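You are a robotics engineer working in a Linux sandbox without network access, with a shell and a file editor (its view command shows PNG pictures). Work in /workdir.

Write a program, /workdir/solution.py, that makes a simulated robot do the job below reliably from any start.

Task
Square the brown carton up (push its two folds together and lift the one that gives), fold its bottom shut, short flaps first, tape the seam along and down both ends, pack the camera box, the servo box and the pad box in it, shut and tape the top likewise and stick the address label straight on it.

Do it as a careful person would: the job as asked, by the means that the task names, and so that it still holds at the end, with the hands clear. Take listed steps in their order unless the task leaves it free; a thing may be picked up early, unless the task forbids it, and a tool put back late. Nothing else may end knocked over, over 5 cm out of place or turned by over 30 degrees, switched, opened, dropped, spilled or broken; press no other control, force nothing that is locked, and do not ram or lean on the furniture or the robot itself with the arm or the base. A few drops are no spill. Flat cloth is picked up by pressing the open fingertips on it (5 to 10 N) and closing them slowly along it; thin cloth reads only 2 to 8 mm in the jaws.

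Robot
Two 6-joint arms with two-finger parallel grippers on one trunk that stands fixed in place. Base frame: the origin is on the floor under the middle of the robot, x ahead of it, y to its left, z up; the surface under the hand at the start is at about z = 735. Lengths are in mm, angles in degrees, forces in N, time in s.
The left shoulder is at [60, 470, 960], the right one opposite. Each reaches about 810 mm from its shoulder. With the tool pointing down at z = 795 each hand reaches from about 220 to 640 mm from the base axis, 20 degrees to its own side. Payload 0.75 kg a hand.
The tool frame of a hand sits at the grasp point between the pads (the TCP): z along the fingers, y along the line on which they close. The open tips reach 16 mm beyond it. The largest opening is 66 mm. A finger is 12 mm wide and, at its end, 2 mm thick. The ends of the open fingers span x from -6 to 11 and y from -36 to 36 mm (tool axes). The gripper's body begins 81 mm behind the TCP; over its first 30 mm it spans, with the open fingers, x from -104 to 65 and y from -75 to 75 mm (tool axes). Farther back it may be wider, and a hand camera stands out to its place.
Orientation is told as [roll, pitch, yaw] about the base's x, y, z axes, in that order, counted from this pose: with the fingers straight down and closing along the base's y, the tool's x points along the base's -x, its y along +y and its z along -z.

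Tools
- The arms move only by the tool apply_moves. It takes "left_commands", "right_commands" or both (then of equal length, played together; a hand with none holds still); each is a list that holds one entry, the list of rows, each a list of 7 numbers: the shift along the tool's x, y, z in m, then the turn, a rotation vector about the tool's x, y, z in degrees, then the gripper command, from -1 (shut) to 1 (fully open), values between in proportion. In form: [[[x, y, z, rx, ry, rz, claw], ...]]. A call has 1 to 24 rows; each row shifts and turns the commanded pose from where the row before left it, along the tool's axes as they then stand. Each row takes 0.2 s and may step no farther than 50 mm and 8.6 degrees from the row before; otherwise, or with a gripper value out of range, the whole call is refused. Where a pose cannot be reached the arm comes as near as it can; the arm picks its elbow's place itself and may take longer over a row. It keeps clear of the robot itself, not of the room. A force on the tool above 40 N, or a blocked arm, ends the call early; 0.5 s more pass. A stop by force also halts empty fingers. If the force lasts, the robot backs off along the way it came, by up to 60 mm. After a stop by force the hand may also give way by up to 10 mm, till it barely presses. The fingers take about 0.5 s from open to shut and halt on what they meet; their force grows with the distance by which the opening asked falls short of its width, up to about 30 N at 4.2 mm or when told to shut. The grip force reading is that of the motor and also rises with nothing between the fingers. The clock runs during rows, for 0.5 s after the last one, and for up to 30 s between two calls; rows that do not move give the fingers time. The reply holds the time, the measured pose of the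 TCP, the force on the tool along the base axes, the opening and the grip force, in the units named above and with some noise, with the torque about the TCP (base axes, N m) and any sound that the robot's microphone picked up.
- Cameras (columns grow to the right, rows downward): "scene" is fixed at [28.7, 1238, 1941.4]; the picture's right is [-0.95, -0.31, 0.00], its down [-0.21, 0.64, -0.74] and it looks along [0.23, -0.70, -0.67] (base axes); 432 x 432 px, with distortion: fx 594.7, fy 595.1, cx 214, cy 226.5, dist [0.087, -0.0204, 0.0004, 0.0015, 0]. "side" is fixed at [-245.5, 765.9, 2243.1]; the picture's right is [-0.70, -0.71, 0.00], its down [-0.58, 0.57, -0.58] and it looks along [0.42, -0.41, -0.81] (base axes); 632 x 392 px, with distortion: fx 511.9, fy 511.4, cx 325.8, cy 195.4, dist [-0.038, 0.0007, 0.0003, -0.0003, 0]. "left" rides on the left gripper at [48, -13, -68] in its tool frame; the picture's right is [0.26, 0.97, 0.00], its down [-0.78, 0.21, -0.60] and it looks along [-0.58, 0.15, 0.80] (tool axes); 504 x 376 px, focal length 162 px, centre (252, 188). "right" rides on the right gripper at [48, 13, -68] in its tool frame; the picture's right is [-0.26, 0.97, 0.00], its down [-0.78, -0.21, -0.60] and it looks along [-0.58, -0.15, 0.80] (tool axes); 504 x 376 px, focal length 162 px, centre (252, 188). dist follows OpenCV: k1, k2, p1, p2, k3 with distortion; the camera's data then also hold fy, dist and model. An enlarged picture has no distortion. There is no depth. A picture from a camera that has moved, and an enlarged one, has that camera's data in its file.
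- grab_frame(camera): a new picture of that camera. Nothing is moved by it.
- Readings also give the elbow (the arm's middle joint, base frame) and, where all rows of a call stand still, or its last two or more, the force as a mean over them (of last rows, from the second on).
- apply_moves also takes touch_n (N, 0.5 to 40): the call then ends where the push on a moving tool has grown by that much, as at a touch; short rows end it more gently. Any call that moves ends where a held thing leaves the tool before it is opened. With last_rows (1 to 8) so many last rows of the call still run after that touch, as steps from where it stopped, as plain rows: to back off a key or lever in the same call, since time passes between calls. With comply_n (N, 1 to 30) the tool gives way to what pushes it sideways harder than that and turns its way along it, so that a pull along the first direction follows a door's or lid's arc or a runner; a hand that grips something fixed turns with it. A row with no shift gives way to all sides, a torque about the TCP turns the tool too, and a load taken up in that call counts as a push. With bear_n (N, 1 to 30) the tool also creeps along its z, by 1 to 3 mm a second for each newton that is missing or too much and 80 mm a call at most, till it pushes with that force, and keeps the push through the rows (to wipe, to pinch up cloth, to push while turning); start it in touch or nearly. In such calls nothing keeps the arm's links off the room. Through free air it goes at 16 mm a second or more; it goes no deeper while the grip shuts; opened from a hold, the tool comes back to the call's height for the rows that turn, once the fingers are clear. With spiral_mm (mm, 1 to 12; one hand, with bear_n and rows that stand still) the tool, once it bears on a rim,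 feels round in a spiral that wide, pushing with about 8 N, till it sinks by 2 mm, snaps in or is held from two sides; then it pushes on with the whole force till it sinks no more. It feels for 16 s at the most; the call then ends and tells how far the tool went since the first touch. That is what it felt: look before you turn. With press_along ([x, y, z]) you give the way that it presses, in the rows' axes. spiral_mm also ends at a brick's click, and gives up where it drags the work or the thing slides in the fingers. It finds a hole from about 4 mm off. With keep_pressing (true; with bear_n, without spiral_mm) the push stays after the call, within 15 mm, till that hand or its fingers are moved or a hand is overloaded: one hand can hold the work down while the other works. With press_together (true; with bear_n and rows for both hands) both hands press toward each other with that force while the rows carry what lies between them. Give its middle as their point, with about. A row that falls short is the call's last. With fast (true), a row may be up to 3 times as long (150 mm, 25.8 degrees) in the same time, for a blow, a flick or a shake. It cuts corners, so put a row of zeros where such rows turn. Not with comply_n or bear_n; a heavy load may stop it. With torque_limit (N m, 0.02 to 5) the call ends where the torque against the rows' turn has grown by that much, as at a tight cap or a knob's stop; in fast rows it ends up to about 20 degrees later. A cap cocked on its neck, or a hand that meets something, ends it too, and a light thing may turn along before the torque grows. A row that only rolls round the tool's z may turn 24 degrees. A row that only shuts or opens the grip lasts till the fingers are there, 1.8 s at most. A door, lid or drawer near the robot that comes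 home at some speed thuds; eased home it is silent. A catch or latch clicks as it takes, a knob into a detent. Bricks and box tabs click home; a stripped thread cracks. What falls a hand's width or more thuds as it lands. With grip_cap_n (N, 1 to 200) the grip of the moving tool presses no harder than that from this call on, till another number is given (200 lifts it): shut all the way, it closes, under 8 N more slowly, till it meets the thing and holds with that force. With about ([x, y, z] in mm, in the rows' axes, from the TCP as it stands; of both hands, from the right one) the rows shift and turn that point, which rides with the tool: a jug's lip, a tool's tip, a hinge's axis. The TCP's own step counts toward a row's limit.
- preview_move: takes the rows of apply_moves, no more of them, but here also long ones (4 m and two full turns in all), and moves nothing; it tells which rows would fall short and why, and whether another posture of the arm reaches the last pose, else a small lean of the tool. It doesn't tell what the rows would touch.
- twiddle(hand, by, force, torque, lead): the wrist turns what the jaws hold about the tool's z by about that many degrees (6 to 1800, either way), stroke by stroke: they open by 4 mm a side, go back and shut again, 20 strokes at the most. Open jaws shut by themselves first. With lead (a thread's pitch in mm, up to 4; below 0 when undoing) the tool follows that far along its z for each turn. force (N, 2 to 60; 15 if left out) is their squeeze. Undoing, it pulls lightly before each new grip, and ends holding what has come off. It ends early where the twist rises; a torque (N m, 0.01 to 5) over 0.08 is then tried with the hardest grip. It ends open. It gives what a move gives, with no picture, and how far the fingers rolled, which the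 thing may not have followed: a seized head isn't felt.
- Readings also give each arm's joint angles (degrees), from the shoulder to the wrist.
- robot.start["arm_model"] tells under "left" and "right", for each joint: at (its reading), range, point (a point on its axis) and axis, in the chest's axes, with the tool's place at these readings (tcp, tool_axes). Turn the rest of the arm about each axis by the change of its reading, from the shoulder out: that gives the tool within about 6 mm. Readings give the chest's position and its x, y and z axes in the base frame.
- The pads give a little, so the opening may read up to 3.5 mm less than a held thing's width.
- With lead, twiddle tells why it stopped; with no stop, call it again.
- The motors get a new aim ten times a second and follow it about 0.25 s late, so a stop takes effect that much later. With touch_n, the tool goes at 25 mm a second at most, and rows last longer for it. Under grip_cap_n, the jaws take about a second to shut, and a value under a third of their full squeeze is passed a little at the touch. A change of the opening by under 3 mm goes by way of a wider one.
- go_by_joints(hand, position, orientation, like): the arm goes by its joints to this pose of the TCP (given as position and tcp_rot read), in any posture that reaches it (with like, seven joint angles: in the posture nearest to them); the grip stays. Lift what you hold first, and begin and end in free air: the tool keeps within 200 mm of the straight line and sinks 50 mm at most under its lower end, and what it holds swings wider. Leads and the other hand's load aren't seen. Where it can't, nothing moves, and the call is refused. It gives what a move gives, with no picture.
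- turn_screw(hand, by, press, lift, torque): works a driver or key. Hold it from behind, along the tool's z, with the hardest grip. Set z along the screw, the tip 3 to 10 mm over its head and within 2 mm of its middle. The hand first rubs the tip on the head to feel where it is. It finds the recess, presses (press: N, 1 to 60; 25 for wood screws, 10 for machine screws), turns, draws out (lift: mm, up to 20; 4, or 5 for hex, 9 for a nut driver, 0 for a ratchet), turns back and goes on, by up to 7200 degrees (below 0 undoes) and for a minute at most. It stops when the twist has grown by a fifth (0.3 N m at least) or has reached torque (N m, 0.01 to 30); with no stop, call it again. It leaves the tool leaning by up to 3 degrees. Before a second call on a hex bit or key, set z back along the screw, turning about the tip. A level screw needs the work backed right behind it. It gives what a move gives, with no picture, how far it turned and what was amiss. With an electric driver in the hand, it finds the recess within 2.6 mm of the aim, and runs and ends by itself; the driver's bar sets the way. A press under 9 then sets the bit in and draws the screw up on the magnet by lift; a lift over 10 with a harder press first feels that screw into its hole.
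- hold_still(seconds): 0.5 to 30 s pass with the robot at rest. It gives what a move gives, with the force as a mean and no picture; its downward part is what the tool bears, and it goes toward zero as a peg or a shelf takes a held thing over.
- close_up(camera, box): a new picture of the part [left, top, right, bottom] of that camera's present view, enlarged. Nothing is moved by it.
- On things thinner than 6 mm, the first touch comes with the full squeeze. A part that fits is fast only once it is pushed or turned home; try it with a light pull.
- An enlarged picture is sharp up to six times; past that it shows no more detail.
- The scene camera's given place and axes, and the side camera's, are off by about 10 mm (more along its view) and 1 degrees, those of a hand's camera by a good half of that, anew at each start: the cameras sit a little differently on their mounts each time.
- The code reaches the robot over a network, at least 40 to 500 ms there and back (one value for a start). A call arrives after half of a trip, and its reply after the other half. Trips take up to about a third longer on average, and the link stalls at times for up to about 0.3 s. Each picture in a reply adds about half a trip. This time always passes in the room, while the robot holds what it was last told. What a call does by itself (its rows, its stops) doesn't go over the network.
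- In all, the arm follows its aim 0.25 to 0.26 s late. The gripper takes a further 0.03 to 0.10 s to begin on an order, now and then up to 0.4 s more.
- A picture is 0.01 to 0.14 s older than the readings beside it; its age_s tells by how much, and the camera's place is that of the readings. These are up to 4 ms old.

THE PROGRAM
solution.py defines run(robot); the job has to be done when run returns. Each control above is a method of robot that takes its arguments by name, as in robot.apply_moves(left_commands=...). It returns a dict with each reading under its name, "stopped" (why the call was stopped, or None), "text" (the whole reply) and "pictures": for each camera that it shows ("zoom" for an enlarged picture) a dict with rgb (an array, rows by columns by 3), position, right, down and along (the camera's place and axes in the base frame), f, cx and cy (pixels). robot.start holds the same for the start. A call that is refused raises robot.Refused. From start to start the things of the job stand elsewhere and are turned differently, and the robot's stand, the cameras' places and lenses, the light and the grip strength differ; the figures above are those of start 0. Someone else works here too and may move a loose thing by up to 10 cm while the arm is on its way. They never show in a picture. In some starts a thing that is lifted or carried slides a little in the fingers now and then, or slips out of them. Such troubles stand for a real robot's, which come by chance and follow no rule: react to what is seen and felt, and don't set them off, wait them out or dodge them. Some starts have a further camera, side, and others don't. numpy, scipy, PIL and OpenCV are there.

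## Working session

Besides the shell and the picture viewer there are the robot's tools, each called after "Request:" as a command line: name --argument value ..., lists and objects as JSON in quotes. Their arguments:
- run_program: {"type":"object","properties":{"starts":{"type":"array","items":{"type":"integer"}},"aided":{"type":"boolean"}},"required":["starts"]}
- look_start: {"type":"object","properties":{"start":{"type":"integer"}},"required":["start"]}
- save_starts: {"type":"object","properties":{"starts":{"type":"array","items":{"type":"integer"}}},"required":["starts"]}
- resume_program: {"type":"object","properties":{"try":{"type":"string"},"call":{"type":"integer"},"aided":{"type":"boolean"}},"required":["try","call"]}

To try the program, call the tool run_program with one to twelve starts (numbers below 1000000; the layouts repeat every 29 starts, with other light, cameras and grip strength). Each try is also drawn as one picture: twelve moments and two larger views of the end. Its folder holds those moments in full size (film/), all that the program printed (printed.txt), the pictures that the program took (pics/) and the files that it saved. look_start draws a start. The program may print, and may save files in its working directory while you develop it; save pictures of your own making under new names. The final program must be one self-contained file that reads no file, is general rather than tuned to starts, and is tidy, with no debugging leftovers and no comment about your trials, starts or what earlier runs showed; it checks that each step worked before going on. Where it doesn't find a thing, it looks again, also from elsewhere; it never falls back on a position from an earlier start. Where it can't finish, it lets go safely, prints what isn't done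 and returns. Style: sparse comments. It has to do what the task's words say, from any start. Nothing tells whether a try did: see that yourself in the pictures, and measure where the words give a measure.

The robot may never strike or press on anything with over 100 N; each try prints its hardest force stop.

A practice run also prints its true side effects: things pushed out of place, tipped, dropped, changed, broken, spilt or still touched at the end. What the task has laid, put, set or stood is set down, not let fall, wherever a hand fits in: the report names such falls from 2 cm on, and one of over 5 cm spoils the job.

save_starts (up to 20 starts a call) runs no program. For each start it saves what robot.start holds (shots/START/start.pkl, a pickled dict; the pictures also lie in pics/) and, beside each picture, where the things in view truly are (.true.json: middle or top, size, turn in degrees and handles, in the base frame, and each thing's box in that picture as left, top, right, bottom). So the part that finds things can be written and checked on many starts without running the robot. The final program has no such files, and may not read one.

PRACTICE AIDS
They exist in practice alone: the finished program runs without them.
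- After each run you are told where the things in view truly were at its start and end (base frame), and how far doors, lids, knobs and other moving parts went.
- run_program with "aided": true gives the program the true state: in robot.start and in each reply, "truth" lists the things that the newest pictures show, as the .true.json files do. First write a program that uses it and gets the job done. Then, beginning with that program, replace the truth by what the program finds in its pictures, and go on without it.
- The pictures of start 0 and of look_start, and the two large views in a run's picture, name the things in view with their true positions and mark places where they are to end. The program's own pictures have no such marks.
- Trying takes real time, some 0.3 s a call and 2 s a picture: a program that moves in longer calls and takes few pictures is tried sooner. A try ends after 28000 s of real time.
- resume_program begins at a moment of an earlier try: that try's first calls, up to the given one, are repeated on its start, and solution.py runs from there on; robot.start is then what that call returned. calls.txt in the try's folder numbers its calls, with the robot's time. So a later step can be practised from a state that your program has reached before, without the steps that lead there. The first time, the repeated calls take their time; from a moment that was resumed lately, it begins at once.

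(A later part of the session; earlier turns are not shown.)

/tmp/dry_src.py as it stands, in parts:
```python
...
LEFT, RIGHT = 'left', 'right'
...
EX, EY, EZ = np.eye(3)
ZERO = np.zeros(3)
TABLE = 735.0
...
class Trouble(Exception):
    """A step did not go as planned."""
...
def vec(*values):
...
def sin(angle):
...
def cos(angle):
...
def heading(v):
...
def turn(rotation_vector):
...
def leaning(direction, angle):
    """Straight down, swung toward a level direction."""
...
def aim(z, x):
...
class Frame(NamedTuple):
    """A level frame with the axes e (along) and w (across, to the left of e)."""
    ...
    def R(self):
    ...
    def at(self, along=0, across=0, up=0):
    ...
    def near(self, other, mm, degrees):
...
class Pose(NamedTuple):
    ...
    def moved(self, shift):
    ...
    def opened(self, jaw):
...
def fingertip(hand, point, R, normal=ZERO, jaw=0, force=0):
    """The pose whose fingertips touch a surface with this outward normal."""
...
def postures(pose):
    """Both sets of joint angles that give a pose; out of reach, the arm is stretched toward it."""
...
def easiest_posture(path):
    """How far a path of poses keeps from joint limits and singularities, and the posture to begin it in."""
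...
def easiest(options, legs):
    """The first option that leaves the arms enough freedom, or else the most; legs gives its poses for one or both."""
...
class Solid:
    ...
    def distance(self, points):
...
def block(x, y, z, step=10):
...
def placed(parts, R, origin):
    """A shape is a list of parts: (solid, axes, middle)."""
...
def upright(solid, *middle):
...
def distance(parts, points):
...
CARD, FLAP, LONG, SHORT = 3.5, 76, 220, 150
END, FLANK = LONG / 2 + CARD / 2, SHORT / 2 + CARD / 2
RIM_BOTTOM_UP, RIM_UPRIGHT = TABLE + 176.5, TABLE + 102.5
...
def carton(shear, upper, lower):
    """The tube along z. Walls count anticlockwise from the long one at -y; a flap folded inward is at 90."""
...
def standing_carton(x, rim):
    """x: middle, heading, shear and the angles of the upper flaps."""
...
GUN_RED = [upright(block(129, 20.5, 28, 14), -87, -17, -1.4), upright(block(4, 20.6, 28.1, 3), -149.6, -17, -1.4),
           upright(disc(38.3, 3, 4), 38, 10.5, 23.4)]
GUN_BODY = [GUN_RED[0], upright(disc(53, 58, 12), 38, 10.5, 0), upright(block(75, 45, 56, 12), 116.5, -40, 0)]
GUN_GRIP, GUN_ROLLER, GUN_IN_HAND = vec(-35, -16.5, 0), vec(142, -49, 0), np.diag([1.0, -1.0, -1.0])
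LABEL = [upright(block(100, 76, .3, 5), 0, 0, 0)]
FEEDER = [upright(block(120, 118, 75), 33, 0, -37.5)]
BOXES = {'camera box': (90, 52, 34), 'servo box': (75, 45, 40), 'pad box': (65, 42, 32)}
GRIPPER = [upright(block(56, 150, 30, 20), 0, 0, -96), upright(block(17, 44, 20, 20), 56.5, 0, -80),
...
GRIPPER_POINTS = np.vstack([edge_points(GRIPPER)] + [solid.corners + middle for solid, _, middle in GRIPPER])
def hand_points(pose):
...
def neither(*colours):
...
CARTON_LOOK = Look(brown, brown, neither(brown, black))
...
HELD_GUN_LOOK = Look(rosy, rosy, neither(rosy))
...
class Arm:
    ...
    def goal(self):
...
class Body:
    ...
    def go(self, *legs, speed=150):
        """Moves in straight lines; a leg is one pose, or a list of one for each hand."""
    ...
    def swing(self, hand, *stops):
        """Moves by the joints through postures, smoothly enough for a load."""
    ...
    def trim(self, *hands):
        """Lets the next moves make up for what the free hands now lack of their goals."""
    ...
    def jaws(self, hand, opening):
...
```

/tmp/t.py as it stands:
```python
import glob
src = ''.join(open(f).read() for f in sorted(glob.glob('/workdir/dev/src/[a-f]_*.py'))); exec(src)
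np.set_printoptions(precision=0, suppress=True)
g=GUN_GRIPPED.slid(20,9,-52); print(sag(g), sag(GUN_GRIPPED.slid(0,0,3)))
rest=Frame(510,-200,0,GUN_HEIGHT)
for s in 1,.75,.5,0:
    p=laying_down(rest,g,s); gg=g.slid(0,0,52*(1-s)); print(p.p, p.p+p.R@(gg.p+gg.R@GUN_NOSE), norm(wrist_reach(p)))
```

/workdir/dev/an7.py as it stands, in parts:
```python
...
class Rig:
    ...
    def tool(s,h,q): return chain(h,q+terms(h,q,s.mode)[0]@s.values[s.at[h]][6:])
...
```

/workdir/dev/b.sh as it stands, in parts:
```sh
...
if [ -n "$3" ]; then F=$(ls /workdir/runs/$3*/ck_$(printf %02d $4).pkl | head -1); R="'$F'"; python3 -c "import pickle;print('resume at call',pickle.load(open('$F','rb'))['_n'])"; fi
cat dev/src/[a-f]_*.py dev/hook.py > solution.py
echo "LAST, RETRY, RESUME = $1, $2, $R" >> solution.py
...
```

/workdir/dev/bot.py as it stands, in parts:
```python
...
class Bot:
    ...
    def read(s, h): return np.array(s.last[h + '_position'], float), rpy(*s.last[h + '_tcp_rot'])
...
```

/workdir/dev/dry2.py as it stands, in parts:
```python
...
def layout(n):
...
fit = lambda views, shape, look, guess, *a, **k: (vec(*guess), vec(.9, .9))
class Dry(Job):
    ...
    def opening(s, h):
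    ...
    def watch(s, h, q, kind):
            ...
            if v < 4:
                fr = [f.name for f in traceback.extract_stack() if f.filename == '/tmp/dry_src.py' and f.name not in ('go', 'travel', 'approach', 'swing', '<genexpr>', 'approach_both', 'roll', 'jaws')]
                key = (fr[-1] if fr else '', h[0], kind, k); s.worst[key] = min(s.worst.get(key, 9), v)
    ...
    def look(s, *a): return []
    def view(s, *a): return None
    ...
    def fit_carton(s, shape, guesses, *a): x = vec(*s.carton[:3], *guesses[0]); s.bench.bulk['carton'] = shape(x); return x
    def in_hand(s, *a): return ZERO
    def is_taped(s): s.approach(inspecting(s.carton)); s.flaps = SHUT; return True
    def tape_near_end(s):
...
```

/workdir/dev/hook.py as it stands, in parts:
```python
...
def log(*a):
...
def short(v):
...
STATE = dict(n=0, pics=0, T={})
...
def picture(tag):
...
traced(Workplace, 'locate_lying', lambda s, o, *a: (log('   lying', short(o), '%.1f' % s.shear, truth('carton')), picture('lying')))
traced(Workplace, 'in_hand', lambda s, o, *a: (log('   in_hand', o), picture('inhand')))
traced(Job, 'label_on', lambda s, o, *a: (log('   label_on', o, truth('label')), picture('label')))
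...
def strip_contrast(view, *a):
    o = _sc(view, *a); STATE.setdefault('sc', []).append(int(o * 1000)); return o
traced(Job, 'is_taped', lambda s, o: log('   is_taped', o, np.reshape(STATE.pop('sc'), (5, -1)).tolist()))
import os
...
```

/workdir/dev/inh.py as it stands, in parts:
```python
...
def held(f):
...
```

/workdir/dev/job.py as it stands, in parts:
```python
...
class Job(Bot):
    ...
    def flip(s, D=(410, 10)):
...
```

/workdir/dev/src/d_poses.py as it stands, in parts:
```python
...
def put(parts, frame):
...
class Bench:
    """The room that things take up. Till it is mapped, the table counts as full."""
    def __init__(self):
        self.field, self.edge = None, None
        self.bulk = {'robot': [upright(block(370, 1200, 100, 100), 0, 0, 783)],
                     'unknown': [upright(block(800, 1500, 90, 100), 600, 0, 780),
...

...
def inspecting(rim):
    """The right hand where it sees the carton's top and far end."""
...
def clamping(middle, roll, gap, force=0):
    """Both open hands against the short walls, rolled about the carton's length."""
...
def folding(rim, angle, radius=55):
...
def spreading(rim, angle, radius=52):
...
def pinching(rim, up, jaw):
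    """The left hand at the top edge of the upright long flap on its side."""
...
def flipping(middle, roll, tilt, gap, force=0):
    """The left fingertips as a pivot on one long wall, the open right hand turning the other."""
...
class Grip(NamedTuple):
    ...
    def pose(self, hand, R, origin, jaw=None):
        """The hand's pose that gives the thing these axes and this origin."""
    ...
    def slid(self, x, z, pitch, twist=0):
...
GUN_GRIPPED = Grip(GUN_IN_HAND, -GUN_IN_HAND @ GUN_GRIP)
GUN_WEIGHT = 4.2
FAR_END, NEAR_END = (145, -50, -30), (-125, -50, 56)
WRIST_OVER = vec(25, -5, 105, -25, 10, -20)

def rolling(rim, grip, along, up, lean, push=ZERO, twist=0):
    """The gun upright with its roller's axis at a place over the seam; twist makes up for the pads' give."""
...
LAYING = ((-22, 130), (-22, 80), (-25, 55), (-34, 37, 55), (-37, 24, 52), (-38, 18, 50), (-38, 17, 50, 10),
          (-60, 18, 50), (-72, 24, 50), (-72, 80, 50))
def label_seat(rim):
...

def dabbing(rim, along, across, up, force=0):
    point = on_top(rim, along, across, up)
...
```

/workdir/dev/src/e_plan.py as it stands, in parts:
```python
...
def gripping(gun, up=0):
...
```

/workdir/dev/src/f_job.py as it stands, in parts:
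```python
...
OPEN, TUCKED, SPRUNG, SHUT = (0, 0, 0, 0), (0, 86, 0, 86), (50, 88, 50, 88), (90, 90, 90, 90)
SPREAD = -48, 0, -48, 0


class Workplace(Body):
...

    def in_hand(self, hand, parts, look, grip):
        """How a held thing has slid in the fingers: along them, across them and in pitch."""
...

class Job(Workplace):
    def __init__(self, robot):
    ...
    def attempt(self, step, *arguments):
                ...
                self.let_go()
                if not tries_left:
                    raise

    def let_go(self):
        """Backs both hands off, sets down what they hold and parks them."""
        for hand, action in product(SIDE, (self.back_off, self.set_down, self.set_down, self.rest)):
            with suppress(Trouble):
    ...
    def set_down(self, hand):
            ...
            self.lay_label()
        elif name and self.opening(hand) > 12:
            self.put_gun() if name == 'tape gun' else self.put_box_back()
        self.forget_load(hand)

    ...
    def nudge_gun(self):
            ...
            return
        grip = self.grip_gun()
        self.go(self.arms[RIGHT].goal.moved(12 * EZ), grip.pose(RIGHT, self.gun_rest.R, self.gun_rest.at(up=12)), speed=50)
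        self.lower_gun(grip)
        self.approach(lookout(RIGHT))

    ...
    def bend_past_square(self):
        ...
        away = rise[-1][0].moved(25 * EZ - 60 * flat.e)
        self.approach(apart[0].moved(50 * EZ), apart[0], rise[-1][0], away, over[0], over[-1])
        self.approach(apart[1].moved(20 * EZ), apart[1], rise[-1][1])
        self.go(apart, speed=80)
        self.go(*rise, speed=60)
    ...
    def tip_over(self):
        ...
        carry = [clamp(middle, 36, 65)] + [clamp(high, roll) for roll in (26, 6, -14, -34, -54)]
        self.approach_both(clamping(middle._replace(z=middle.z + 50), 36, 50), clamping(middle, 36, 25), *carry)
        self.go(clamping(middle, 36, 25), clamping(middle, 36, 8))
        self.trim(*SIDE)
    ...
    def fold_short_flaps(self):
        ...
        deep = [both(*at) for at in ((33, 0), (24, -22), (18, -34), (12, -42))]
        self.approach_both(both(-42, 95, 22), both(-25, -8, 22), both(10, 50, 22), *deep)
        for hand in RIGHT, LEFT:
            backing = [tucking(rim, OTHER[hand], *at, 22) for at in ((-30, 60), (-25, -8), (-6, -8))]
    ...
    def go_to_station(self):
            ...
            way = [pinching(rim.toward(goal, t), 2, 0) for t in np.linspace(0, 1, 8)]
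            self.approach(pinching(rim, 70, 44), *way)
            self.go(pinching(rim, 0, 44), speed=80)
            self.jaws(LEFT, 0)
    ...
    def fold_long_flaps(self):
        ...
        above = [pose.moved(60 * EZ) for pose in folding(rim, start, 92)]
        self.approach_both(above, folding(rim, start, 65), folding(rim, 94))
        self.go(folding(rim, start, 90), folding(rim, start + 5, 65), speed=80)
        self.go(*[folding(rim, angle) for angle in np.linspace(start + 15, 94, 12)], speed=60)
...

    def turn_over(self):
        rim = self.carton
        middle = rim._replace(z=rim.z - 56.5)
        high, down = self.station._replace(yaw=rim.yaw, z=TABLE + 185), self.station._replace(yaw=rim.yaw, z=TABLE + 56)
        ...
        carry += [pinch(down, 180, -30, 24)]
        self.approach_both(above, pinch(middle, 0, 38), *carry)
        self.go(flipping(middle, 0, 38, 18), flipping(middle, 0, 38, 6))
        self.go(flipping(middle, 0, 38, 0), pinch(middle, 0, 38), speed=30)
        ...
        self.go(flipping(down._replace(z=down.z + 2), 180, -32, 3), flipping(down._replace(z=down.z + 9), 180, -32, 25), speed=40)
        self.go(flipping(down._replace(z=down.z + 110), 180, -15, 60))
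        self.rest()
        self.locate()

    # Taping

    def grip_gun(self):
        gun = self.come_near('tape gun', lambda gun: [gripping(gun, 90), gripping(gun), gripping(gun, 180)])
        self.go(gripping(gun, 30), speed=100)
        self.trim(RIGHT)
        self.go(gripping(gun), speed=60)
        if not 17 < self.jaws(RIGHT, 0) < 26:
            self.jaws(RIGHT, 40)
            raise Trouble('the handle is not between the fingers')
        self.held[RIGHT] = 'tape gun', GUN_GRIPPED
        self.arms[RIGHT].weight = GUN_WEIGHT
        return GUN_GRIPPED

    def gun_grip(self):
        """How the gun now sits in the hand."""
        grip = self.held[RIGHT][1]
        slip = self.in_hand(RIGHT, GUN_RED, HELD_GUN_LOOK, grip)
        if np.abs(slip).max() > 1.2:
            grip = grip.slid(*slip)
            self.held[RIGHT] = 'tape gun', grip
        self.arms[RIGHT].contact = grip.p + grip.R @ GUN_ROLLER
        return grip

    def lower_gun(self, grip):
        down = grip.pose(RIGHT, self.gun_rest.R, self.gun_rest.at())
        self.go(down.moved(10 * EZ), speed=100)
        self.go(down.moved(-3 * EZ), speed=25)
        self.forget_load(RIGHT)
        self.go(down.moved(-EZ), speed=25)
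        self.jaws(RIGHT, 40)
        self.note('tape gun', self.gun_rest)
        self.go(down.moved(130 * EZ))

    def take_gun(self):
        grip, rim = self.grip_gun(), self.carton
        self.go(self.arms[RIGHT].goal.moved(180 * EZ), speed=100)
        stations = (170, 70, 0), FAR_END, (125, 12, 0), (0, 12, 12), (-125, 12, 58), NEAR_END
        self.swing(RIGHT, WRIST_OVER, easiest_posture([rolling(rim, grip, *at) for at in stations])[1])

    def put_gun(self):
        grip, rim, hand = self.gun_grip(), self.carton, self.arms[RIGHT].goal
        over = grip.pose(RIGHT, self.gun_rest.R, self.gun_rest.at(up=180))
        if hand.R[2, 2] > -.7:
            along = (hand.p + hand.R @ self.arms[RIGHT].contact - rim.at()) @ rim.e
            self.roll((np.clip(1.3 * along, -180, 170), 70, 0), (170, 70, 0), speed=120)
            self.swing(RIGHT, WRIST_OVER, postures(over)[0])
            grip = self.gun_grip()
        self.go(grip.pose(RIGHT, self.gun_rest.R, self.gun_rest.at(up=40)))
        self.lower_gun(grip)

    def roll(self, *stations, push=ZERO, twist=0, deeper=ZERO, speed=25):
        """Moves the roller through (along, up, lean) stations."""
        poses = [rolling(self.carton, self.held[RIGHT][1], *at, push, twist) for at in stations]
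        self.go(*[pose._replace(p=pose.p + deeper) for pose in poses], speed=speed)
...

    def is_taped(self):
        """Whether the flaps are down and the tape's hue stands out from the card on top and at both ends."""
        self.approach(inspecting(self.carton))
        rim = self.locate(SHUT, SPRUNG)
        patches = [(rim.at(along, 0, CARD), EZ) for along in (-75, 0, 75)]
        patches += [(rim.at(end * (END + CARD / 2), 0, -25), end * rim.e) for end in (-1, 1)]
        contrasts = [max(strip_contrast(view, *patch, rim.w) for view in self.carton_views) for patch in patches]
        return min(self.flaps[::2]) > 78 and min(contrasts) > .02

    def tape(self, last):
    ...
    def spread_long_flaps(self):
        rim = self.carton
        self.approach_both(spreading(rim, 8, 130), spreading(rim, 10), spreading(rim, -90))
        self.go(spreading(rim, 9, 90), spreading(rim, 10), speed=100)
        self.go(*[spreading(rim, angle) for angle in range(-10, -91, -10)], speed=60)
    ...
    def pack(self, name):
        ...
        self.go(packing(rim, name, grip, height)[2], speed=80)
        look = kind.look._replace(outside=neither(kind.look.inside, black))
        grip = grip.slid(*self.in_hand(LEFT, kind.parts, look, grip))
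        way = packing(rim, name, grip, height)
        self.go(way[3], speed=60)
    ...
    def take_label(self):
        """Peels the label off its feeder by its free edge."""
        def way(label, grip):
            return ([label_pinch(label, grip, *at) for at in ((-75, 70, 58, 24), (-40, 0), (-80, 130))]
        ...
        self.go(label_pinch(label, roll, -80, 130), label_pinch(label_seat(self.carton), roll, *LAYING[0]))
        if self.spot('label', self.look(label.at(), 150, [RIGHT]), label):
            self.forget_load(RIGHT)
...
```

```bash
cd /workdir; ls runs | tail -12; ls runs/087_start5 | grep -v '^v0\|^ck' ; for s in 5 9 4 16; do W=170 dev/L 087_start$s 0 99 a | grep -E "^##|=====|in_hand" | head -24; done; head -5 runs/087_start5/calls.txt
```

```text
084_start4
085_start0
086_start9
087_start1
087_start10
087_start16
087_start4
087_start5
087_start6
087_start8
087_start9
088_start10
calls.txt
film
film.png
log.txt
pics
printed.txt
solution.py
## 087_start5/log.txt
===== 0 survey the bench, call 0, 0s, cpu 1
===== 1 make room for the carton, call 81, 84s, cpu 12
===== 2 lay the carton ready, call 81, 84s, cpu 12
===== 3 square the carton, call 156, 188s, cpu 24
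===== 4 stand it bottom up, call 203, 286s, cpu 34
===== 5 fold the short bottom flaps, call 224, 320s, cpu 36
===== 6 move it beside the gun, call 246, 368s, cpu 39
===== 7 fold the long bottom flaps, call 260, 392s, cpu 40
===== 8 tape the bottom, call 278, 425s, cpu 42
   in_hand [  6.9  -3.  -42.6]
   in_hand [13.1  9.3 -9.7]
   in_hand [0.8 1.9 0.3]
   in_hand [-0.1  0.4  0.1]
   in_hand [-0.   0.7  0.2]
   in_hand [-0.1  0.6  0.2]
   in_hand [-0.3  0.6  0.1]
   in_hand [-0.3  0.5  0.1]
===== FAILED tape the bottom
## 087_start9/log.txt
===== 0 survey the bench, call 0, 0s, cpu 1
===== 1 make room for the carton, call 89, 90s, cpu 12
===== 2 lay the carton ready, call 107, 123s, cpu 12
===== 3 square the carton, call 177, 199s, cpu 23
===== 4 stand it bottom up, call 224, 285s, cpu 31
===== 5 fold the short bottom flaps, call 247, 318s, cpu 33
===== 6 move it beside the gun, call 269, 364s, cpu 36
===== 7 fold the long bottom flaps, call 282, 384s, cpu 36
===== 8 tape the bottom, call 300, 414s, cpu 38
   in_hand [-0.8  1.9 -1.8]
   in_hand [ 2.7 -1.6 -0.6]
   in_hand [-0.8  2.1 -0.3]
   in_hand [ 3.4 -0.8 -0.3]
   in_hand [ 1.7  0.7 -4.9]
   in_hand [ 13.3  -0.3 -38.3]
   in_hand [ 2.4  2.5 -3.2]
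   in_hand [ 0.1  0.4 -0.5]
   in_hand [ 2.9  1.  -9.9]
   in_hand [ 0.1 -0.5 -0.1]
   in_hand [ 0.6  2.8 -0. ]
   in_hand [-0.4 -0.9  0.3]
===== FAILED tape the bottom
## 087_start4/log.txt
===== 0 survey the bench, call 0, 0s, cpu 1
===== 1 make room for the carton, call 86, 97s, cpu 13
===== 2 lay the carton ready, call 104, 137s, cpu 13
===== 3 square the carton, call 161, 209s, cpu 22
===== 4 stand it bottom up, call 208, 308s, cpu 30
===== 5 fold the short bottom flaps, call 229, 342s, cpu 32
===== 6 move it beside the gun, call 251, 392s, cpu 35
===== 7 fold the long bottom flaps, call 264, 416s, cpu 35
===== 8 tape the bottom, call 282, 450s, cpu 37
   in_hand [-0.7 -1.4 -1. ]
   in_hand [ 3.2 -1.9 -1.1]
   in_hand [0.1 2.1 0. ]
   in_hand [ 1.2  0.3 -0.9]
   in_hand [ 2.7 -3.2 -4.9]
   in_hand [-0.2 -0.3 -0.8]
   in_hand [ 3.6 -0.3  1.8]
   in_hand [-2.4  1.1 -1.7]
   in_hand [ 2.4 -1.7 -0.6]
   in_hand [ 1.6 -1.6 -4.6]
   in_hand [-0.  -1.2 -0.4]
   in_hand [ 2.2 -1.  -1. ]
   in_hand [ 0.4  2.  -0.3]
   in_hand [ 1.3  0.1 -0.5]
## 087_start16/log.txt
===== 0 survey the bench, call 0, 0s, cpu 1
===== 1 make room for the carton, call 84, 84s, cpu 13
===== 2 lay the carton ready, call 84, 84s, cpu 13
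===== 3 square the carton, call 128, 141s, cpu 19
===== 4 stand it bottom up, call 175, 232s, cpu 28
===== 5 fold the short bottom flaps, call 196, 263s, cpu 31
===== 6 move it beside the gun, call 218, 309s, cpu 33
===== 7 fold the long bottom flaps, call 232, 332s, cpu 34
===== 8 tape the bottom, call 250, 362s, cpu 36
   in_hand [ 0.2  1.2 -1.2]
   in_hand [4.4 0.4 4.6]
   in_hand [-0.7 -1.5 -4. ]
   in_hand [-0.1  0.8  0.1]
   in_hand [ 2.1  0.  -3. ]
   in_hand [ 0.2 -0.5 -2.2]
   in_hand [ 2.3  0.  -1.3]
   in_hand [ 0.5 -0.2  0.8]
   in_hand [4.5 0.7 4.8]
   in_hand [  0.1  -4.3 -10.3]
   in_hand [-0.8  1.  -1.8]
   in_hand [ 2.  -1.6 -1.1]
   in_hand [ 0.8  0.4 -0.1]
   in_hand [ 1.2  2.1 -0.9]
1 1.2 s go_by_joints
2 3.1 s go_by_joints
3 3.3 s grab_frame
4 3.5 s grab_frame
5 3.8 s close_up
```

```bash
cd /workdir; cp -r dev/src /tmp/src_before; cat > /tmp/e1.py <<'EOF'
import sys; sys.path.insert(0,'dev'); from sub import sub
sub('b', "GUN_GRIP, GUN_ROLLER, GUN_IN_HAND = vec(-35, -16.5, 0), vec(142, -49, 0), np.diag([1.0, -1.0, -1.0])\n",
 "GUN_GRIP, GUN_ROLLER, GUN_NOSE = vec(-35, -16.5, 0), vec(142, -49, 0), vec(150, -49, -29)\nGUN_IN_HAND = np.diag([1.0, -1.0, -1.0])\n")
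sub('d', '''def rolling(rim, grip''', '''def sag(grip):
    """How far the gun's nose has tilted down in the fingers."""
    return heading(grip.R[::2, 0])


def laying_down(rest, grip, share, up=0):
    """The upright hand, with the gun's nose on the table and a share of its sag still left."""
    true = grip.slid(0, 0, sag(grip))
    nose, down = true.p + true.R @ GUN_NOSE, true.pose(RIGHT, rest.R, rest.at(up=up))
    return down.moved(down.R @ (nose - turn(-share * max(sag(grip), 0) * EY) @ nose))


def rolling(rim, grip''')
sub('f', '''SPREAD = -48, 0, -48, 0
''', '''SPREAD = -48, 0, -48, 0
SLIPS = (0, 0), (0, -12), (0, 12), (5, -25), (10, -38), (18, -50)
''')
s=open('dev/src/f_job.py').read()
a=s.index("    def in_hand(self, hand, parts, look, grip):"); b=s.index("class Job(Workplace):")
s=s[:a]+'''    def review(self):
        """Sees how the carton lies or stands after a mishap."""
        if self.carton.z > TABLE:
            self.locate(self.flaps, OPEN, TUCKED, SPRUNG, SPREAD)
            return
        self.locate_lying(self.shear, 2, 45, 90, 135)
        if sin(self.shear) < .4:
            self.find('carton')

    def come_to_carton(self, *paths):
        """Brings each hand to the beginning of its path, and sees that the carton is still where it was."""
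        was = self.carton
        parts = placed(self.bench.bulk['carton'], was.R.T, -was.R.T @ was.at())
        for path in paths:
            self.approach(*path)
        x, support = fit(self.look(was._replace(z=TABLE + 90).at(), 300), lambda x: put(parts, Frame(*x, was.z)),
                         CARTON_LOOK, was[:3], (15, 15, 6), (28, 16, 8, 4))
        if support.max() < .3 or not was.near(Frame(*x), 10, 4):
            self.rest()
            self.review()
            if not self.carton.near(was, 6, 3):
                raise Trouble('the carton has been moved')
            for path in paths:
                self.approach(*path)

    def in_hand(self, hand, parts, look):
        """The grip on the held thing, which may have slid and tilted in the fingers."""
        (name, grip), view, tool = self.held[hand], self.view(hand), self.pose(hand)
        fits = [fit([view], lambda x: placed(placed(parts, *grip.slid(*x)), tool.R, tool.p), look,
                    (along, 0, pitch, 0), (6, 3, 6, 3), (12, 8, 4, 2, 1)) for along, pitch in SLIPS]
        x, support = max(fits, key=lambda f: f[1][0] - .003 * abs(f[0][2]))
        if support[0] > .35 and np.abs(x[:3]).max() > 1.2:
            self.held[hand] = name, grip.slid(*x[:3])
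        return self.held[hand][1]


'''+s[b:]
a=s.index("    def gun_grip(self):"); b=s.index("    def roll(self, *stations")
s=s[:a]+'''    def gun_grip(self):
        grip = self.in_hand(RIGHT, GUN_RED, HELD_GUN_LOOK)
        self.arms[RIGHT].contact = grip.p + grip.R @ GUN_ROLLER
        return grip

    def lower_gun(self):
        """Sets the gun down; if it sags, the table turns it back in the fingers."""
        rest, grip = self.gun_rest, self.held[RIGHT][1]
        down = laying_down(rest, grip, 0)
        self.go(laying_down(rest, grip, 1, 30), laying_down(rest, grip, 1, 10))
        self.go(*[laying_down(rest, grip, share) for share in (1, .75, .5, .25)], down.moved(-3 * EZ), speed=40)
        self.forget_load(RIGHT)
        self.go(down.moved(-EZ), speed=25)
        self.jaws(RIGHT, 40)
        self.note('tape gun', rest)
        self.go(down.moved(130 * EZ))

    def take_gun(self):
        """Stands the gun up beyond the carton; if it sags on the way, it is laid down and gripped anew."""
        stations = (170, 70, 0), FAR_END, (125, 12, 0), (0, 12, 12), (-125, 12, 58), NEAR_END
        for _ in range(4):
            self.grip_gun()
            self.go(self.arms[RIGHT].goal.moved(180 * EZ), speed=100)
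            if sag(self.gun_grip()) < 15:
                path = [rolling(self.carton, GUN_GRIPPED, *at) for at in stations]
                self.swing(RIGHT, WRIST_OVER, easiest_posture(path)[1])
                if sag(self.gun_grip()) < 15:
                    return
            self.put_gun()
        raise Trouble('the gun does not stay firm in the fingers')

    def put_gun(self):
        rim, hand = self.carton, self.arms[RIGHT].goal
        if hand.R[2, 2] > -.8:
            along = (hand.p + hand.R @ (GUN_GRIPPED.p + GUN_GRIPPED.R @ GUN_ROLLER) - rim.at()) @ rim.e
            self.go(*[rolling(rim, GUN_GRIPPED, at, 70, 0) for at in (np.clip(1.3 * along, -180, 170), 170)], speed=120)
            self.swing(RIGHT, WRIST_OVER, postures(gripping(self.gun_rest, 180))[0])
        self.gun_grip()
        self.lower_gun()

'''+s[b:]
open('dev/src/f_job.py','w').write(s)
sub('f', '''        self.arms[RIGHT].weight = GUN_WEIGHT
        return GUN_GRIPPED
''', '''        self.arms[RIGHT].weight = GUN_WEIGHT
''')
sub('f', '''        grip = self.grip_gun()
        self.go(self.arms[RIGHT].goal.moved(12 * EZ), grip.pose(RIGHT, self.gun_rest.R, self.gun_rest.at(up=12)), speed=50)
        self.lower_gun(grip)
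''', '''        self.grip_gun()
        self.go(self.arms[RIGHT].goal.moved(20 * EZ), gripping(self.gun_rest, 20).opened(0), speed=50)
        self.put_gun()
''')
sub('f', '''        look = kind.look._replace(outside=neither(kind.look.inside, black))
        grip = grip.slid(*self.in_hand(LEFT, kind.parts, look, grip))
''', '''        grip = self.in_hand(LEFT, kind.parts, kind.look._replace(outside=neither(kind.look.inside, black)))
''')
sub('f', '''                if not tries_left:
                    raise
''', '''                if not tries_left:
                    raise
            if self.carton:
                with suppress(Trouble):
                    self.review()
''')
sub('f', '''        elif name and self.opening(hand) > 12:
            self.put_gun() if name == 'tape gun' else self.put_box_back()
''', '''        elif name == 'tape gun' and self.opening(hand) > 12:
            self.put_gun()
        elif name in BOXES and self.opening(hand) > 12:
            self.put_box_back()
''')
sub('f', '''        self.approach(apart[0].moved(50 * EZ), apart[0], rise[-1][0], away, over[0], over[-1])
        self.approach(apart[1].moved(20 * EZ), apart[1], rise[-1][1])
''', '''        self.come_to_carton([apart[0].moved(50 * EZ), apart[0], rise[-1][0], away, over[0], over[-1]],
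                            [apart[1].moved(20 * EZ), apart[1], rise[-1][1]])
''')
sub('f', "        self.approach_both(clamping(middle._replace(z=middle.z + 50), 36, 50), clamping(middle, 36, 25), *carry)\n",
 "        self.come_to_carton(*zip(clamping(middle._replace(z=middle.z + 50), 36, 50), clamping(middle, 36, 25), *carry))\n")
sub('f', "        self.approach_both(both(-42, 95, 22), both(-25, -8, 22), both(10, 50, 22), *deep)\n",
 "        self.come_to_carton(*zip(both(-42, 95, 22), both(-25, -8, 22), both(10, 50, 22), *deep))\n")
sub('f', "            self.approach(pinching(rim, 70, 44), *way)\n", "            self.come_to_carton([pinching(rim, 70, 44), *way])\n")
sub('f', "        self.approach_both(above, folding(rim, start, 65), folding(rim, 94))\n", "        self.come_to_carton(*zip(above, folding(rim, start, 65), folding(rim, 94)))\n")
sub('f', "        self.approach_both(above, pinch(middle, 0, 38), *carry)\n", "        self.come_to_carton(*zip(above, pinch(middle, 0, 38), *carry))\n")
sub('f', "        self.approach_both(spreading(rim, 8, 130), spreading(rim, 10), spreading(rim, -90))\n", "        self.come_to_carton(*zip(spreading(rim, 8, 130), spreading(rim, 10), spreading(rim, -90)))\n")
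sub('f', "    def turn_over(self):\n        rim = self.carton\n", "    def flip(self):\n        rim = self.carton\n")
sub('f', '''        self.go(flipping(down._replace(z=down.z + 110), 180, -15, 60))
        self.rest()
        self.locate()
''', '''        self.go(flipping(down._replace(z=down.z + 110), 180, -15, 60))
        self.rest()

    def is_bottom_up(self):
        """The outline is the same either way up, but only the bottom has tape across it."""
        top = self.locate()._replace(z=RIM_BOTTOM_UP)
        taped = np.median(self.tape_contrasts(top)[:3]) > .04
        if taped != (self.carton.z == RIM_BOTTOM_UP):
            self.carton = top if taped else top._replace(z=RIM_UPRIGHT)
            self.locate(SHUT if taped else OPEN)
        return taped

    def turn_over(self):
        if self.is_bottom_up():
            self.flip()
            if self.is_bottom_up():
                raise Trouble('the carton has not turned over')
''')
sub('f', '''    def is_taped(self):
        """Whether the flaps are down and the tape's hue stands out from the card on top and at both ends."""
        self.approach(inspecting(self.carton))
        rim = self.locate(SHUT, SPRUNG)
        patches = [(rim.at(along, 0, CARD), EZ) for along in (-75, 0, 75)]
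        patches += [(rim.at(end * (END + CARD / 2), 0, -25), end * rim.e) for end in (-1, 1)]
        contrasts = [max(strip_contrast(view, *patch, rim.w) for view in self.carton_views) for patch in patches]
        return min(self.flaps[::2]) > 78 and min(contrasts) > .02
''', '''    def tape_contrasts(self, rim):
        """How far the tape's hue stands out from the card, thrice along the seam and at both ends."""
        patches = [(rim.at(along, 0, CARD), EZ) for along in (-75, 0, 75)]
        patches += [(rim.at(end * (END + CARD / 2), 0, -25), end * rim.e) for end in (-1, 1)]
        return [max(strip_contrast(view, *patch, rim.w) for view in self.carton_views) for patch in patches]

    def is_taped(self):
        self.approach(inspecting(self.carton))
        rim = self.locate(SHUT, SPRUNG)
        return min(self.flaps[::2]) > 78 and min(self.tape_contrasts(rim)) > .02
''')
H='dev/hook.py'
sub(H, "(log('   in_hand', o), picture('inhand'))", "(log('   in_hand', s.held[a[0]][0], 'sag %.1f' % sag(o), o.p, 'force', s.reply[a[0] + '_gripper_force'], [f[3].round(2).tolist() for f in STATE.get('fits', [])][-6:]), picture('inhand'))")
sub(H, "np.reshape(STATE.pop('sc'), (5, -1)).tolist()))", "np.reshape(STATE.pop('sc', [0] * 5), (5, -1)).tolist()))\ntraced(Job, 'is_bottom_up', lambda s, o: log('   is_bottom_up', o, np.reshape(STATE.pop('sc', [0] * 5), (5, -1)).tolist()))\ntraced(Workplace, 'come_to_carton', lambda s, o, *a: (log('   come_to', short(s.carton), STATE['fits'][-1][4] if STATE.get('fits') else '', STATE['fits'][-1][3].round(2).tolist() if STATE.get('fits') else ''), picture('come')))")
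sub('dev/dry2.py', "    def in_hand(s, *a): return ZERO\n", "    def in_hand(s, h, *a): return s.held[h][1]\n    def is_bottom_up(s): s.locate(); return s.carton.z == RIM_BOTTOM_UP\n")
sub('dev/dry2.py', "'approach_both', ", "'approach_both', 'come_to_carton', ")
sub('dev/L', 'for f in /workdir/runs/$1*/log.txt', 'case $1 in *start*) G=$1;; *) G="$1*";; esac\nfor f in /workdir/runs/$G/log.txt')
EOF
python3 /tmp/e1.py && python3 /tmp/t.py && for n in 1 4 5 9; do python3 dev/dry2.py $n & done; wait; nproc
```

```text
52.0 -3.0000000000000004
[ 549. -216.  908.] [ 660. -249.  735.] 570.2066481864183
[ 513. -216.  878.] [ 660. -249.  735.] 532.3715864225389
[ 485. -216.  841.] [ 660. -249.  735.] 501.1135650002113
[ 456. -216.  754.] [ 660. -249.  735.] 469.8894285742107
## 5 edge 185 station (np.float64(379.60405284236725), np.float64(-27.203037850243106), np.float64(-36.83765295427829)) 583s | 2 carton->(370,120) servo->(513,312) pad->(548,198) | 17 lay/r/go/robot=2 tape_near_end/r/go/robot=0 tape_near_end/r/go/slab=-28 put_gun/r/go/slab=-24 | 18 take_label/r/go/robot=-35 lay_label/r/go/robot=3
## 4 edge 335 station (np.float64(399.40029704380936), np.float64(-27.04580206949004), np.float64(-38.47617956136137)) 614s | 1 tape->(534,-203) | 2 carton->(450,195) camera->(609,468) servo->(397,476) pad->(519,411) | 17 tape->(544,-186) lay/r/go/robot=2 tape_near_end/r/go/robot=0 tape_near_end/r/go/slab=-5 put_gun/r/go/slab=-2
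## 1 edge 212 station (np.float64(379.752793078388), np.float64(-7.312100896581431), np.float64(-35.66344585350069)) 613s | 1 tape->(529,-162) lower_gun/r/go/label=3 | 2 carton->(410,240) servo->(497,481) pad->(589,375) | 8 grip_gun/r/go/label=3 lower_gun/r/go/label=3 | 17 tape->(544,-150) grip_gun/r/go/label=3 lay/r/go/robot=2 tape_near_end/r/go/robot=0 tape_near_end/r/go/slab=-31 put_gun/r/go/slab=-24 | 18 lay_label/r/go/robot=1
## 9 edge 335 station (np.float64(399.47516511980706), np.float64(-17.104660410364687), np.float64(-37.86989764584402)) 601s | 1 tape->(523,-193) | 2 carton->(470,180) servo->(496,516) pad->(606,390) | 17 tape->(556,-152) lay/r/go/robot=2 tape_near_end/r/go/robot=0 tape_near_end/r/go/slab=-6 put_gun/r/go/slab=-4
2
```

```bash
cd /workdir; dev/b.sh 20 1; cat > /tmp/t2.py <<'EOF'
import sys; sys.argv=['x']
exec(open('/workdir/dev/dry2.py').read())
for n in range(19):
    try: P,tw,edge=layout(n)
    except Exception as e: print(n,e); continue
    L=P['label']; out=[]
    for roll in (0,180):
        g=[distance(Bench().bulk['robot'],hand_points(label_pinch(L,roll,*at))).min() for at in ((-75,70,58,24),(-65,0,58,24),(-40,0,58,24),(-80,60,58,0))]
        out.append(np.round(g))
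    print(n,edge,np.array(L[:3]),out)
EOF
python3 /tmp/t2.py
```

```text
built None
0 235.0 [ 498. -450.  -10.] [array([104.,  67.,  85.,  95.]), array([103.,  67.,  85.,  94.])]
1 212.0 [ 415. -287.    1.] [array([48., 30., 48., 36.]), array([48., 27., 47., 36.])]
2 235.0 [ 504. -429.   26.] [array([162., 165., 186., 156.]), array([159., 130., 151., 152.])]
3 285.0 [ 378. -461.   19.] [array([41., 23., 47., 30.]), array([40., 19., 43., 29.])]
4 335.0 [ 503. -335.    0.] [array([115.,  84., 105., 107.]), array([114.,  83., 104., 105.])]
5 185.0 [ 333. -451.    9.] [array([ 13., -30., -16.,   2.]), array([ 14., -32., -20.,   4.])]
6 335.0 [ 503. -335.    0.] [array([115.,  84., 105., 107.]), array([114.,  83., 104., 105.])]
7 235.0 [ 406. -410.    3.] [array([44., 23., 45., 33.]), array([44., 20., 44., 33.])]
8 335.0 [ 492. -415.   13.] [array([123., 105., 127., 115.]), array([121., 102., 122., 113.])]
9 335.0 [ 452. -326.   12.] [array([85., 71., 89., 76.]), array([83., 70., 88., 74.])]
10 235 [ 403. -335.    0.] [array([41., 17., 40., 30.]), array([41., 14., 39., 30.])]
11 235.0 [ 492. -417.  -24.] [array([99., 47., 66., 91.]), array([99., 48., 66., 91.])]
12 185.0 [ 453. -420.  -11.] [array([66., 37., 53., 55.]), array([65., 38., 53., 55.])]
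13 285.0 [ 453. -435.    0.] [array([72., 53., 67., 62.]), array([71., 54., 66., 61.])]
14 235.0 [ 403. -385.    0.] [array([41., 17., 40., 30.]), array([41., 14., 39., 30.])]
15 242.0 [ 392. -458.    9.] [array([40., 18., 43., 29.]), array([39., 15., 39., 28.])]
16 235.0 [ 397. -483.    2.] [array([38., 13., 38., 27.]), array([38., 10., 35., 27.])]
17 235 [ 453. -485.    0.] [array([72., 54., 69., 62.]), array([71., 54., 67., 61.])]
18 235.0 [ 407. -371.  -20.] [array([30., 12., 20., 19.]), array([30., 10., 21., 19.])]
```

```bash
cd /workdir; cat > /tmp/t2.py <<'EOF'
import sys; sys.argv=['x']
exec(open('/workdir/dev/dry2.py').read())
def lp(label, roll, side, along, up, lean=58, jaw=None):
    R = aim(leaning(label.e, lean) * cos(side) + label.w * sin(side), label.w) @ turn(roll * EZ)
    return fingertip(RIGHT, label.at(along, 0, up), R, jaw=jaw)
P,tw,edge=layout(5)
slab=Bench().bulk['robot']
rim=Frame(380,-18,-36.8,RIM_UPRIGHT); box=standing_carton(vec(*rim[:3],90,*SHUT),rim.z)
for L in P['label'], P['label']._replace(yaw=-20):
  for side in (40,50,60,70):
    for lean in (58,48,40,32):
      out=[]
      for roll in (0,180):
        pick=[lp(L,roll,side,a,u,lean,24) for a,u in ((-75,70),(-60,0),(-40,0),(-60,12),(-80,60))]
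        lay=[lp(label_seat(rim),roll,side,*at) for at in LAYING]
        out.append((np.array([distance(slab,hand_points(p)).min() for p in pick[1:3]]), round(min(distance(put(FEEDER,L),hand_points(p)).min() for p in pick)), round(min(hand_points(p)[:,2].min()-TABLE for p in pick)),
           round(min(distance(slab,hand_points(p)).min() for p in lay)), round(min(distance(box,hand_points(p)[:len(GRIPPER_POINTS)]).min() for p in lay)), round(easiest_posture(pick+lay)[0])))
      print(side,lean,out)
EOF
python3 /tmp/t2.py
```

```text
40 58 [(array([-30., -16.]), 11, 40, 5, 37, 1), (array([-28., -20.]), 11, 42, 6, 37, 1)]
40 48 [(array([-18.,  -7.]), 8, 56, 5, 37, 5), (array([-18.,  -7.]), 8, 58, 6, 37, 5)]
40 40 [(array([-6.,  1.]), 6, 63, 5, 37, 6), (array([-7.,  1.]), 6, 63, 6, 37, 8)]
40 32 [(array([-1., 13.]), 5, 65, 5, 37, 10), (array([ 2., 14.]), 5, 65, 6, 37, 8)]
50 58 [(array([-23.,  -3.]), 10, 32, -1, 36, 5), (array([-26.,  -7.]), 10, 34, 0, 36, 4)]
50 48 [(array([-16.,  -3.]), 8, 45, -1, 36, 7), (array([-18.,  -6.]), 8, 48, 0, 36, 7)]
50 40 [(array([-8.,  3.]), 6, 54, -1, 36, 9), (array([-8.,  4.]), 6, 60, 0, 36, 9)]
50 32 [(array([ 1., 14.]), 4, 55, -1, 36, 5), (array([ 4., 14.]), 4, 64, 0, 36, 12)]
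60 58 [(array([-7., 13.]), 10, 23, -9, 37, 8), (array([-11.,   9.]), 10, 25, -7, 38, 8)]
60 48 [(array([-8., 11.]), 7, 34, -9, 37, 10), (array([-12.,   8.]), 7, 37, -7, 38, 9)]
60 40 [(array([-6., 13.]), 6, 33, -9, 37, 11), (array([-6.,  9.]), 6, 47, -7, 38, 11)]
60 32 [(array([ 0., 18.]), 4, 33, -9, 37, 11), (array([ 1., 17.]), 4, 54, -7, 38, 13)]
70 58 [(array([10., 30.]), 9, 14, -11, 39, 13), (array([ 6., 26.]), 9, 16, -9, 39, 13)]
70 48 [(array([ 7., 27.]), 7, 18, -11, 39, 14), (array([ 3., 23.]), 7, 25, -9, 39, 13)]
70 40 [(array([ 7., 26.]), 5, 14, -11, 39, 14), (array([ 3., 23.]), 5, 34, -9, 39, 14)]
70 32 [(array([ 8., 28.]), 3, 11, -11, 39, 13), (array([ 5., 25.]), 3, 38, -9, 39, 15)]
40 58 [(array([-44., -32.]), 11, 40, 5, 37, -6), (array([-44., -33.]), 11, 42, 6, 37, -6)]
40 48 [(array([-31., -27.]), 8, 56, 5, 37, -3), (array([-30., -25.]), 8, 58, 6, 37, -3)]
40 40 [(array([-25., -16.]), 6, 63, 5, 37, 0), (array([-25., -14.]), 6, 63, 6, 37, 1)]
40 32 [(array([-16., -10.]), 5, 65, 5, 37, 4), (array([-14.,  -9.]), 5, 65, 6, 37, 4)]
50 58 [(array([-43., -33.]), 10, 32, -1, 36, -6), (array([-42., -34.]), 10, 34, 0, 36, -6)]
50 48 [(array([-36., -25.]), 8, 45, -1, 36, -3), (array([-37., -23.]), 8, 48, 0, 36, -3)]
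50 40 [(array([-30., -21.]), 6, 54, -1, 36, 0), (array([-27., -20.]), 6, 60, 0, 36, 0)]
50 32 [(array([-24., -14.]), 4, 55, -1, 36, 3), (array([-22., -14.]), 4, 64, 0, 36, 3)]
60 58 [(array([-42., -28.]), 10, 23, -9, 37, -1), (array([-43., -31.]), 10, 25, -7, 38, -1)]
60 48 [(array([-36., -26.]), 7, 34, -9, 37, 1), (array([-35., -24.]), 7, 37, -7, 38, 0)]
60 40 [(array([-31., -19.]), 6, 33, -9, 37, 2), (array([-33., -20.]), 6, 47, -7, 38, 2)]
60 32 [(array([-29., -13.]), 4, 33, -9, 37, 3), (array([-28., -14.]), 4, 54, -7, 38, 3)]
70 58 [(array([-37., -18.]), 9, 14, -11, 39, 3), (array([-40., -22.]), 9, 16, -9, 39, 2)]
70 48 [(array([-35., -22.]), 7, 18, -11, 39, 3), (array([-36., -24.]), 7, 25, -9, 39, 3)]
70 40 [(array([-28., -20.]), 5, 14, -11, 39, 4), (array([-31., -20.]), 5, 34, -9, 39, 4)]
70 32 [(array([-28., -13.]), 3, 11, -11, 39, 5), (array([-25., -13.]), 3, 38, -9, 39, 5)]
```

```bash
cd /workdir; python3 - <<'EOF'
import sys; sys.path.insert(0,'dev'); from sub import sub
s=open('dev/src/f_job.py').read()
a=s.index("        def way(label, grip):"); b=s.index("        if self.spot('label', self.look(label.at(), 150")
s=s[:a]+'''        def way(label, roll):
            return peeling(label, roll) + [label_pinch(label_seat(self.carton), roll, *at) for at in LAYING]

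        label = self.find('label')
        roll = easiest((0, 180), lambda roll: [[pose] for pose in way(label, roll)])
        label = self.come_near('label', lambda label: way(label, roll))
        _, before, pinch, *away = peeling(label, roll)
        self.go(before)
        self.trim(RIGHT)
        self.go(pinch, speed=40)
        self.jaws(RIGHT, 0)
        self.go(*away[:2], speed=40)
        self.held[RIGHT] = 'label', roll
        self.go(away[2], label_pinch(label_seat(self.carton), roll, *LAYING[0]))
'''+s[b:]
open('dev/src/f_job.py','w').write(s)
sub('d', '''def dabbing(rim''', '''def peeling(label, roll):
    """To the label's edge and away with it; near the robot's stand, the hand comes in more steeply."""
    lean = max((58, 46, 36, 28), key=lambda a: min(4, distance(STAND, hand_points(label_pinch(label, roll, -62, 0, a))).min()))
    places = (-75, 70, lean, 24), (-62, 0, lean), (-40, 0, lean), (-60, 12, lean), (-80, 60, lean), (-80, 130)
    return [label_pinch(label, roll, *at) for at in places]


def dabbing(rim''')
sub('d', "{'robot': [upright(block(370, 1200, 100, 100), 0, 0, 783)],", "{'robot': STAND,")
sub('b', "BOXES = {", "STAND = [upright(block(370, 1200, 100, 100), 0, 0, 783)]\nBOXES = {")
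EOF
python3 dev/dry2.py 5; dev/b.sh 20 1
```

```text
## 5 edge 185 station (np.float64(379.60405284236725), np.float64(-27.203037850243106), np.float64(-36.83765295427829)) 583s | 2 carton->(370,120) servo->(513,312) pad->(548,198) | 17 lay/r/go/robot=2 tape_near_end/r/go/robot=0 tape_near_end/r/go/slab=-28 put_gun/r/go/slab=-24 | 18 take_label/r/go/robot=0 lay_label/r/go/robot=3
built None
```

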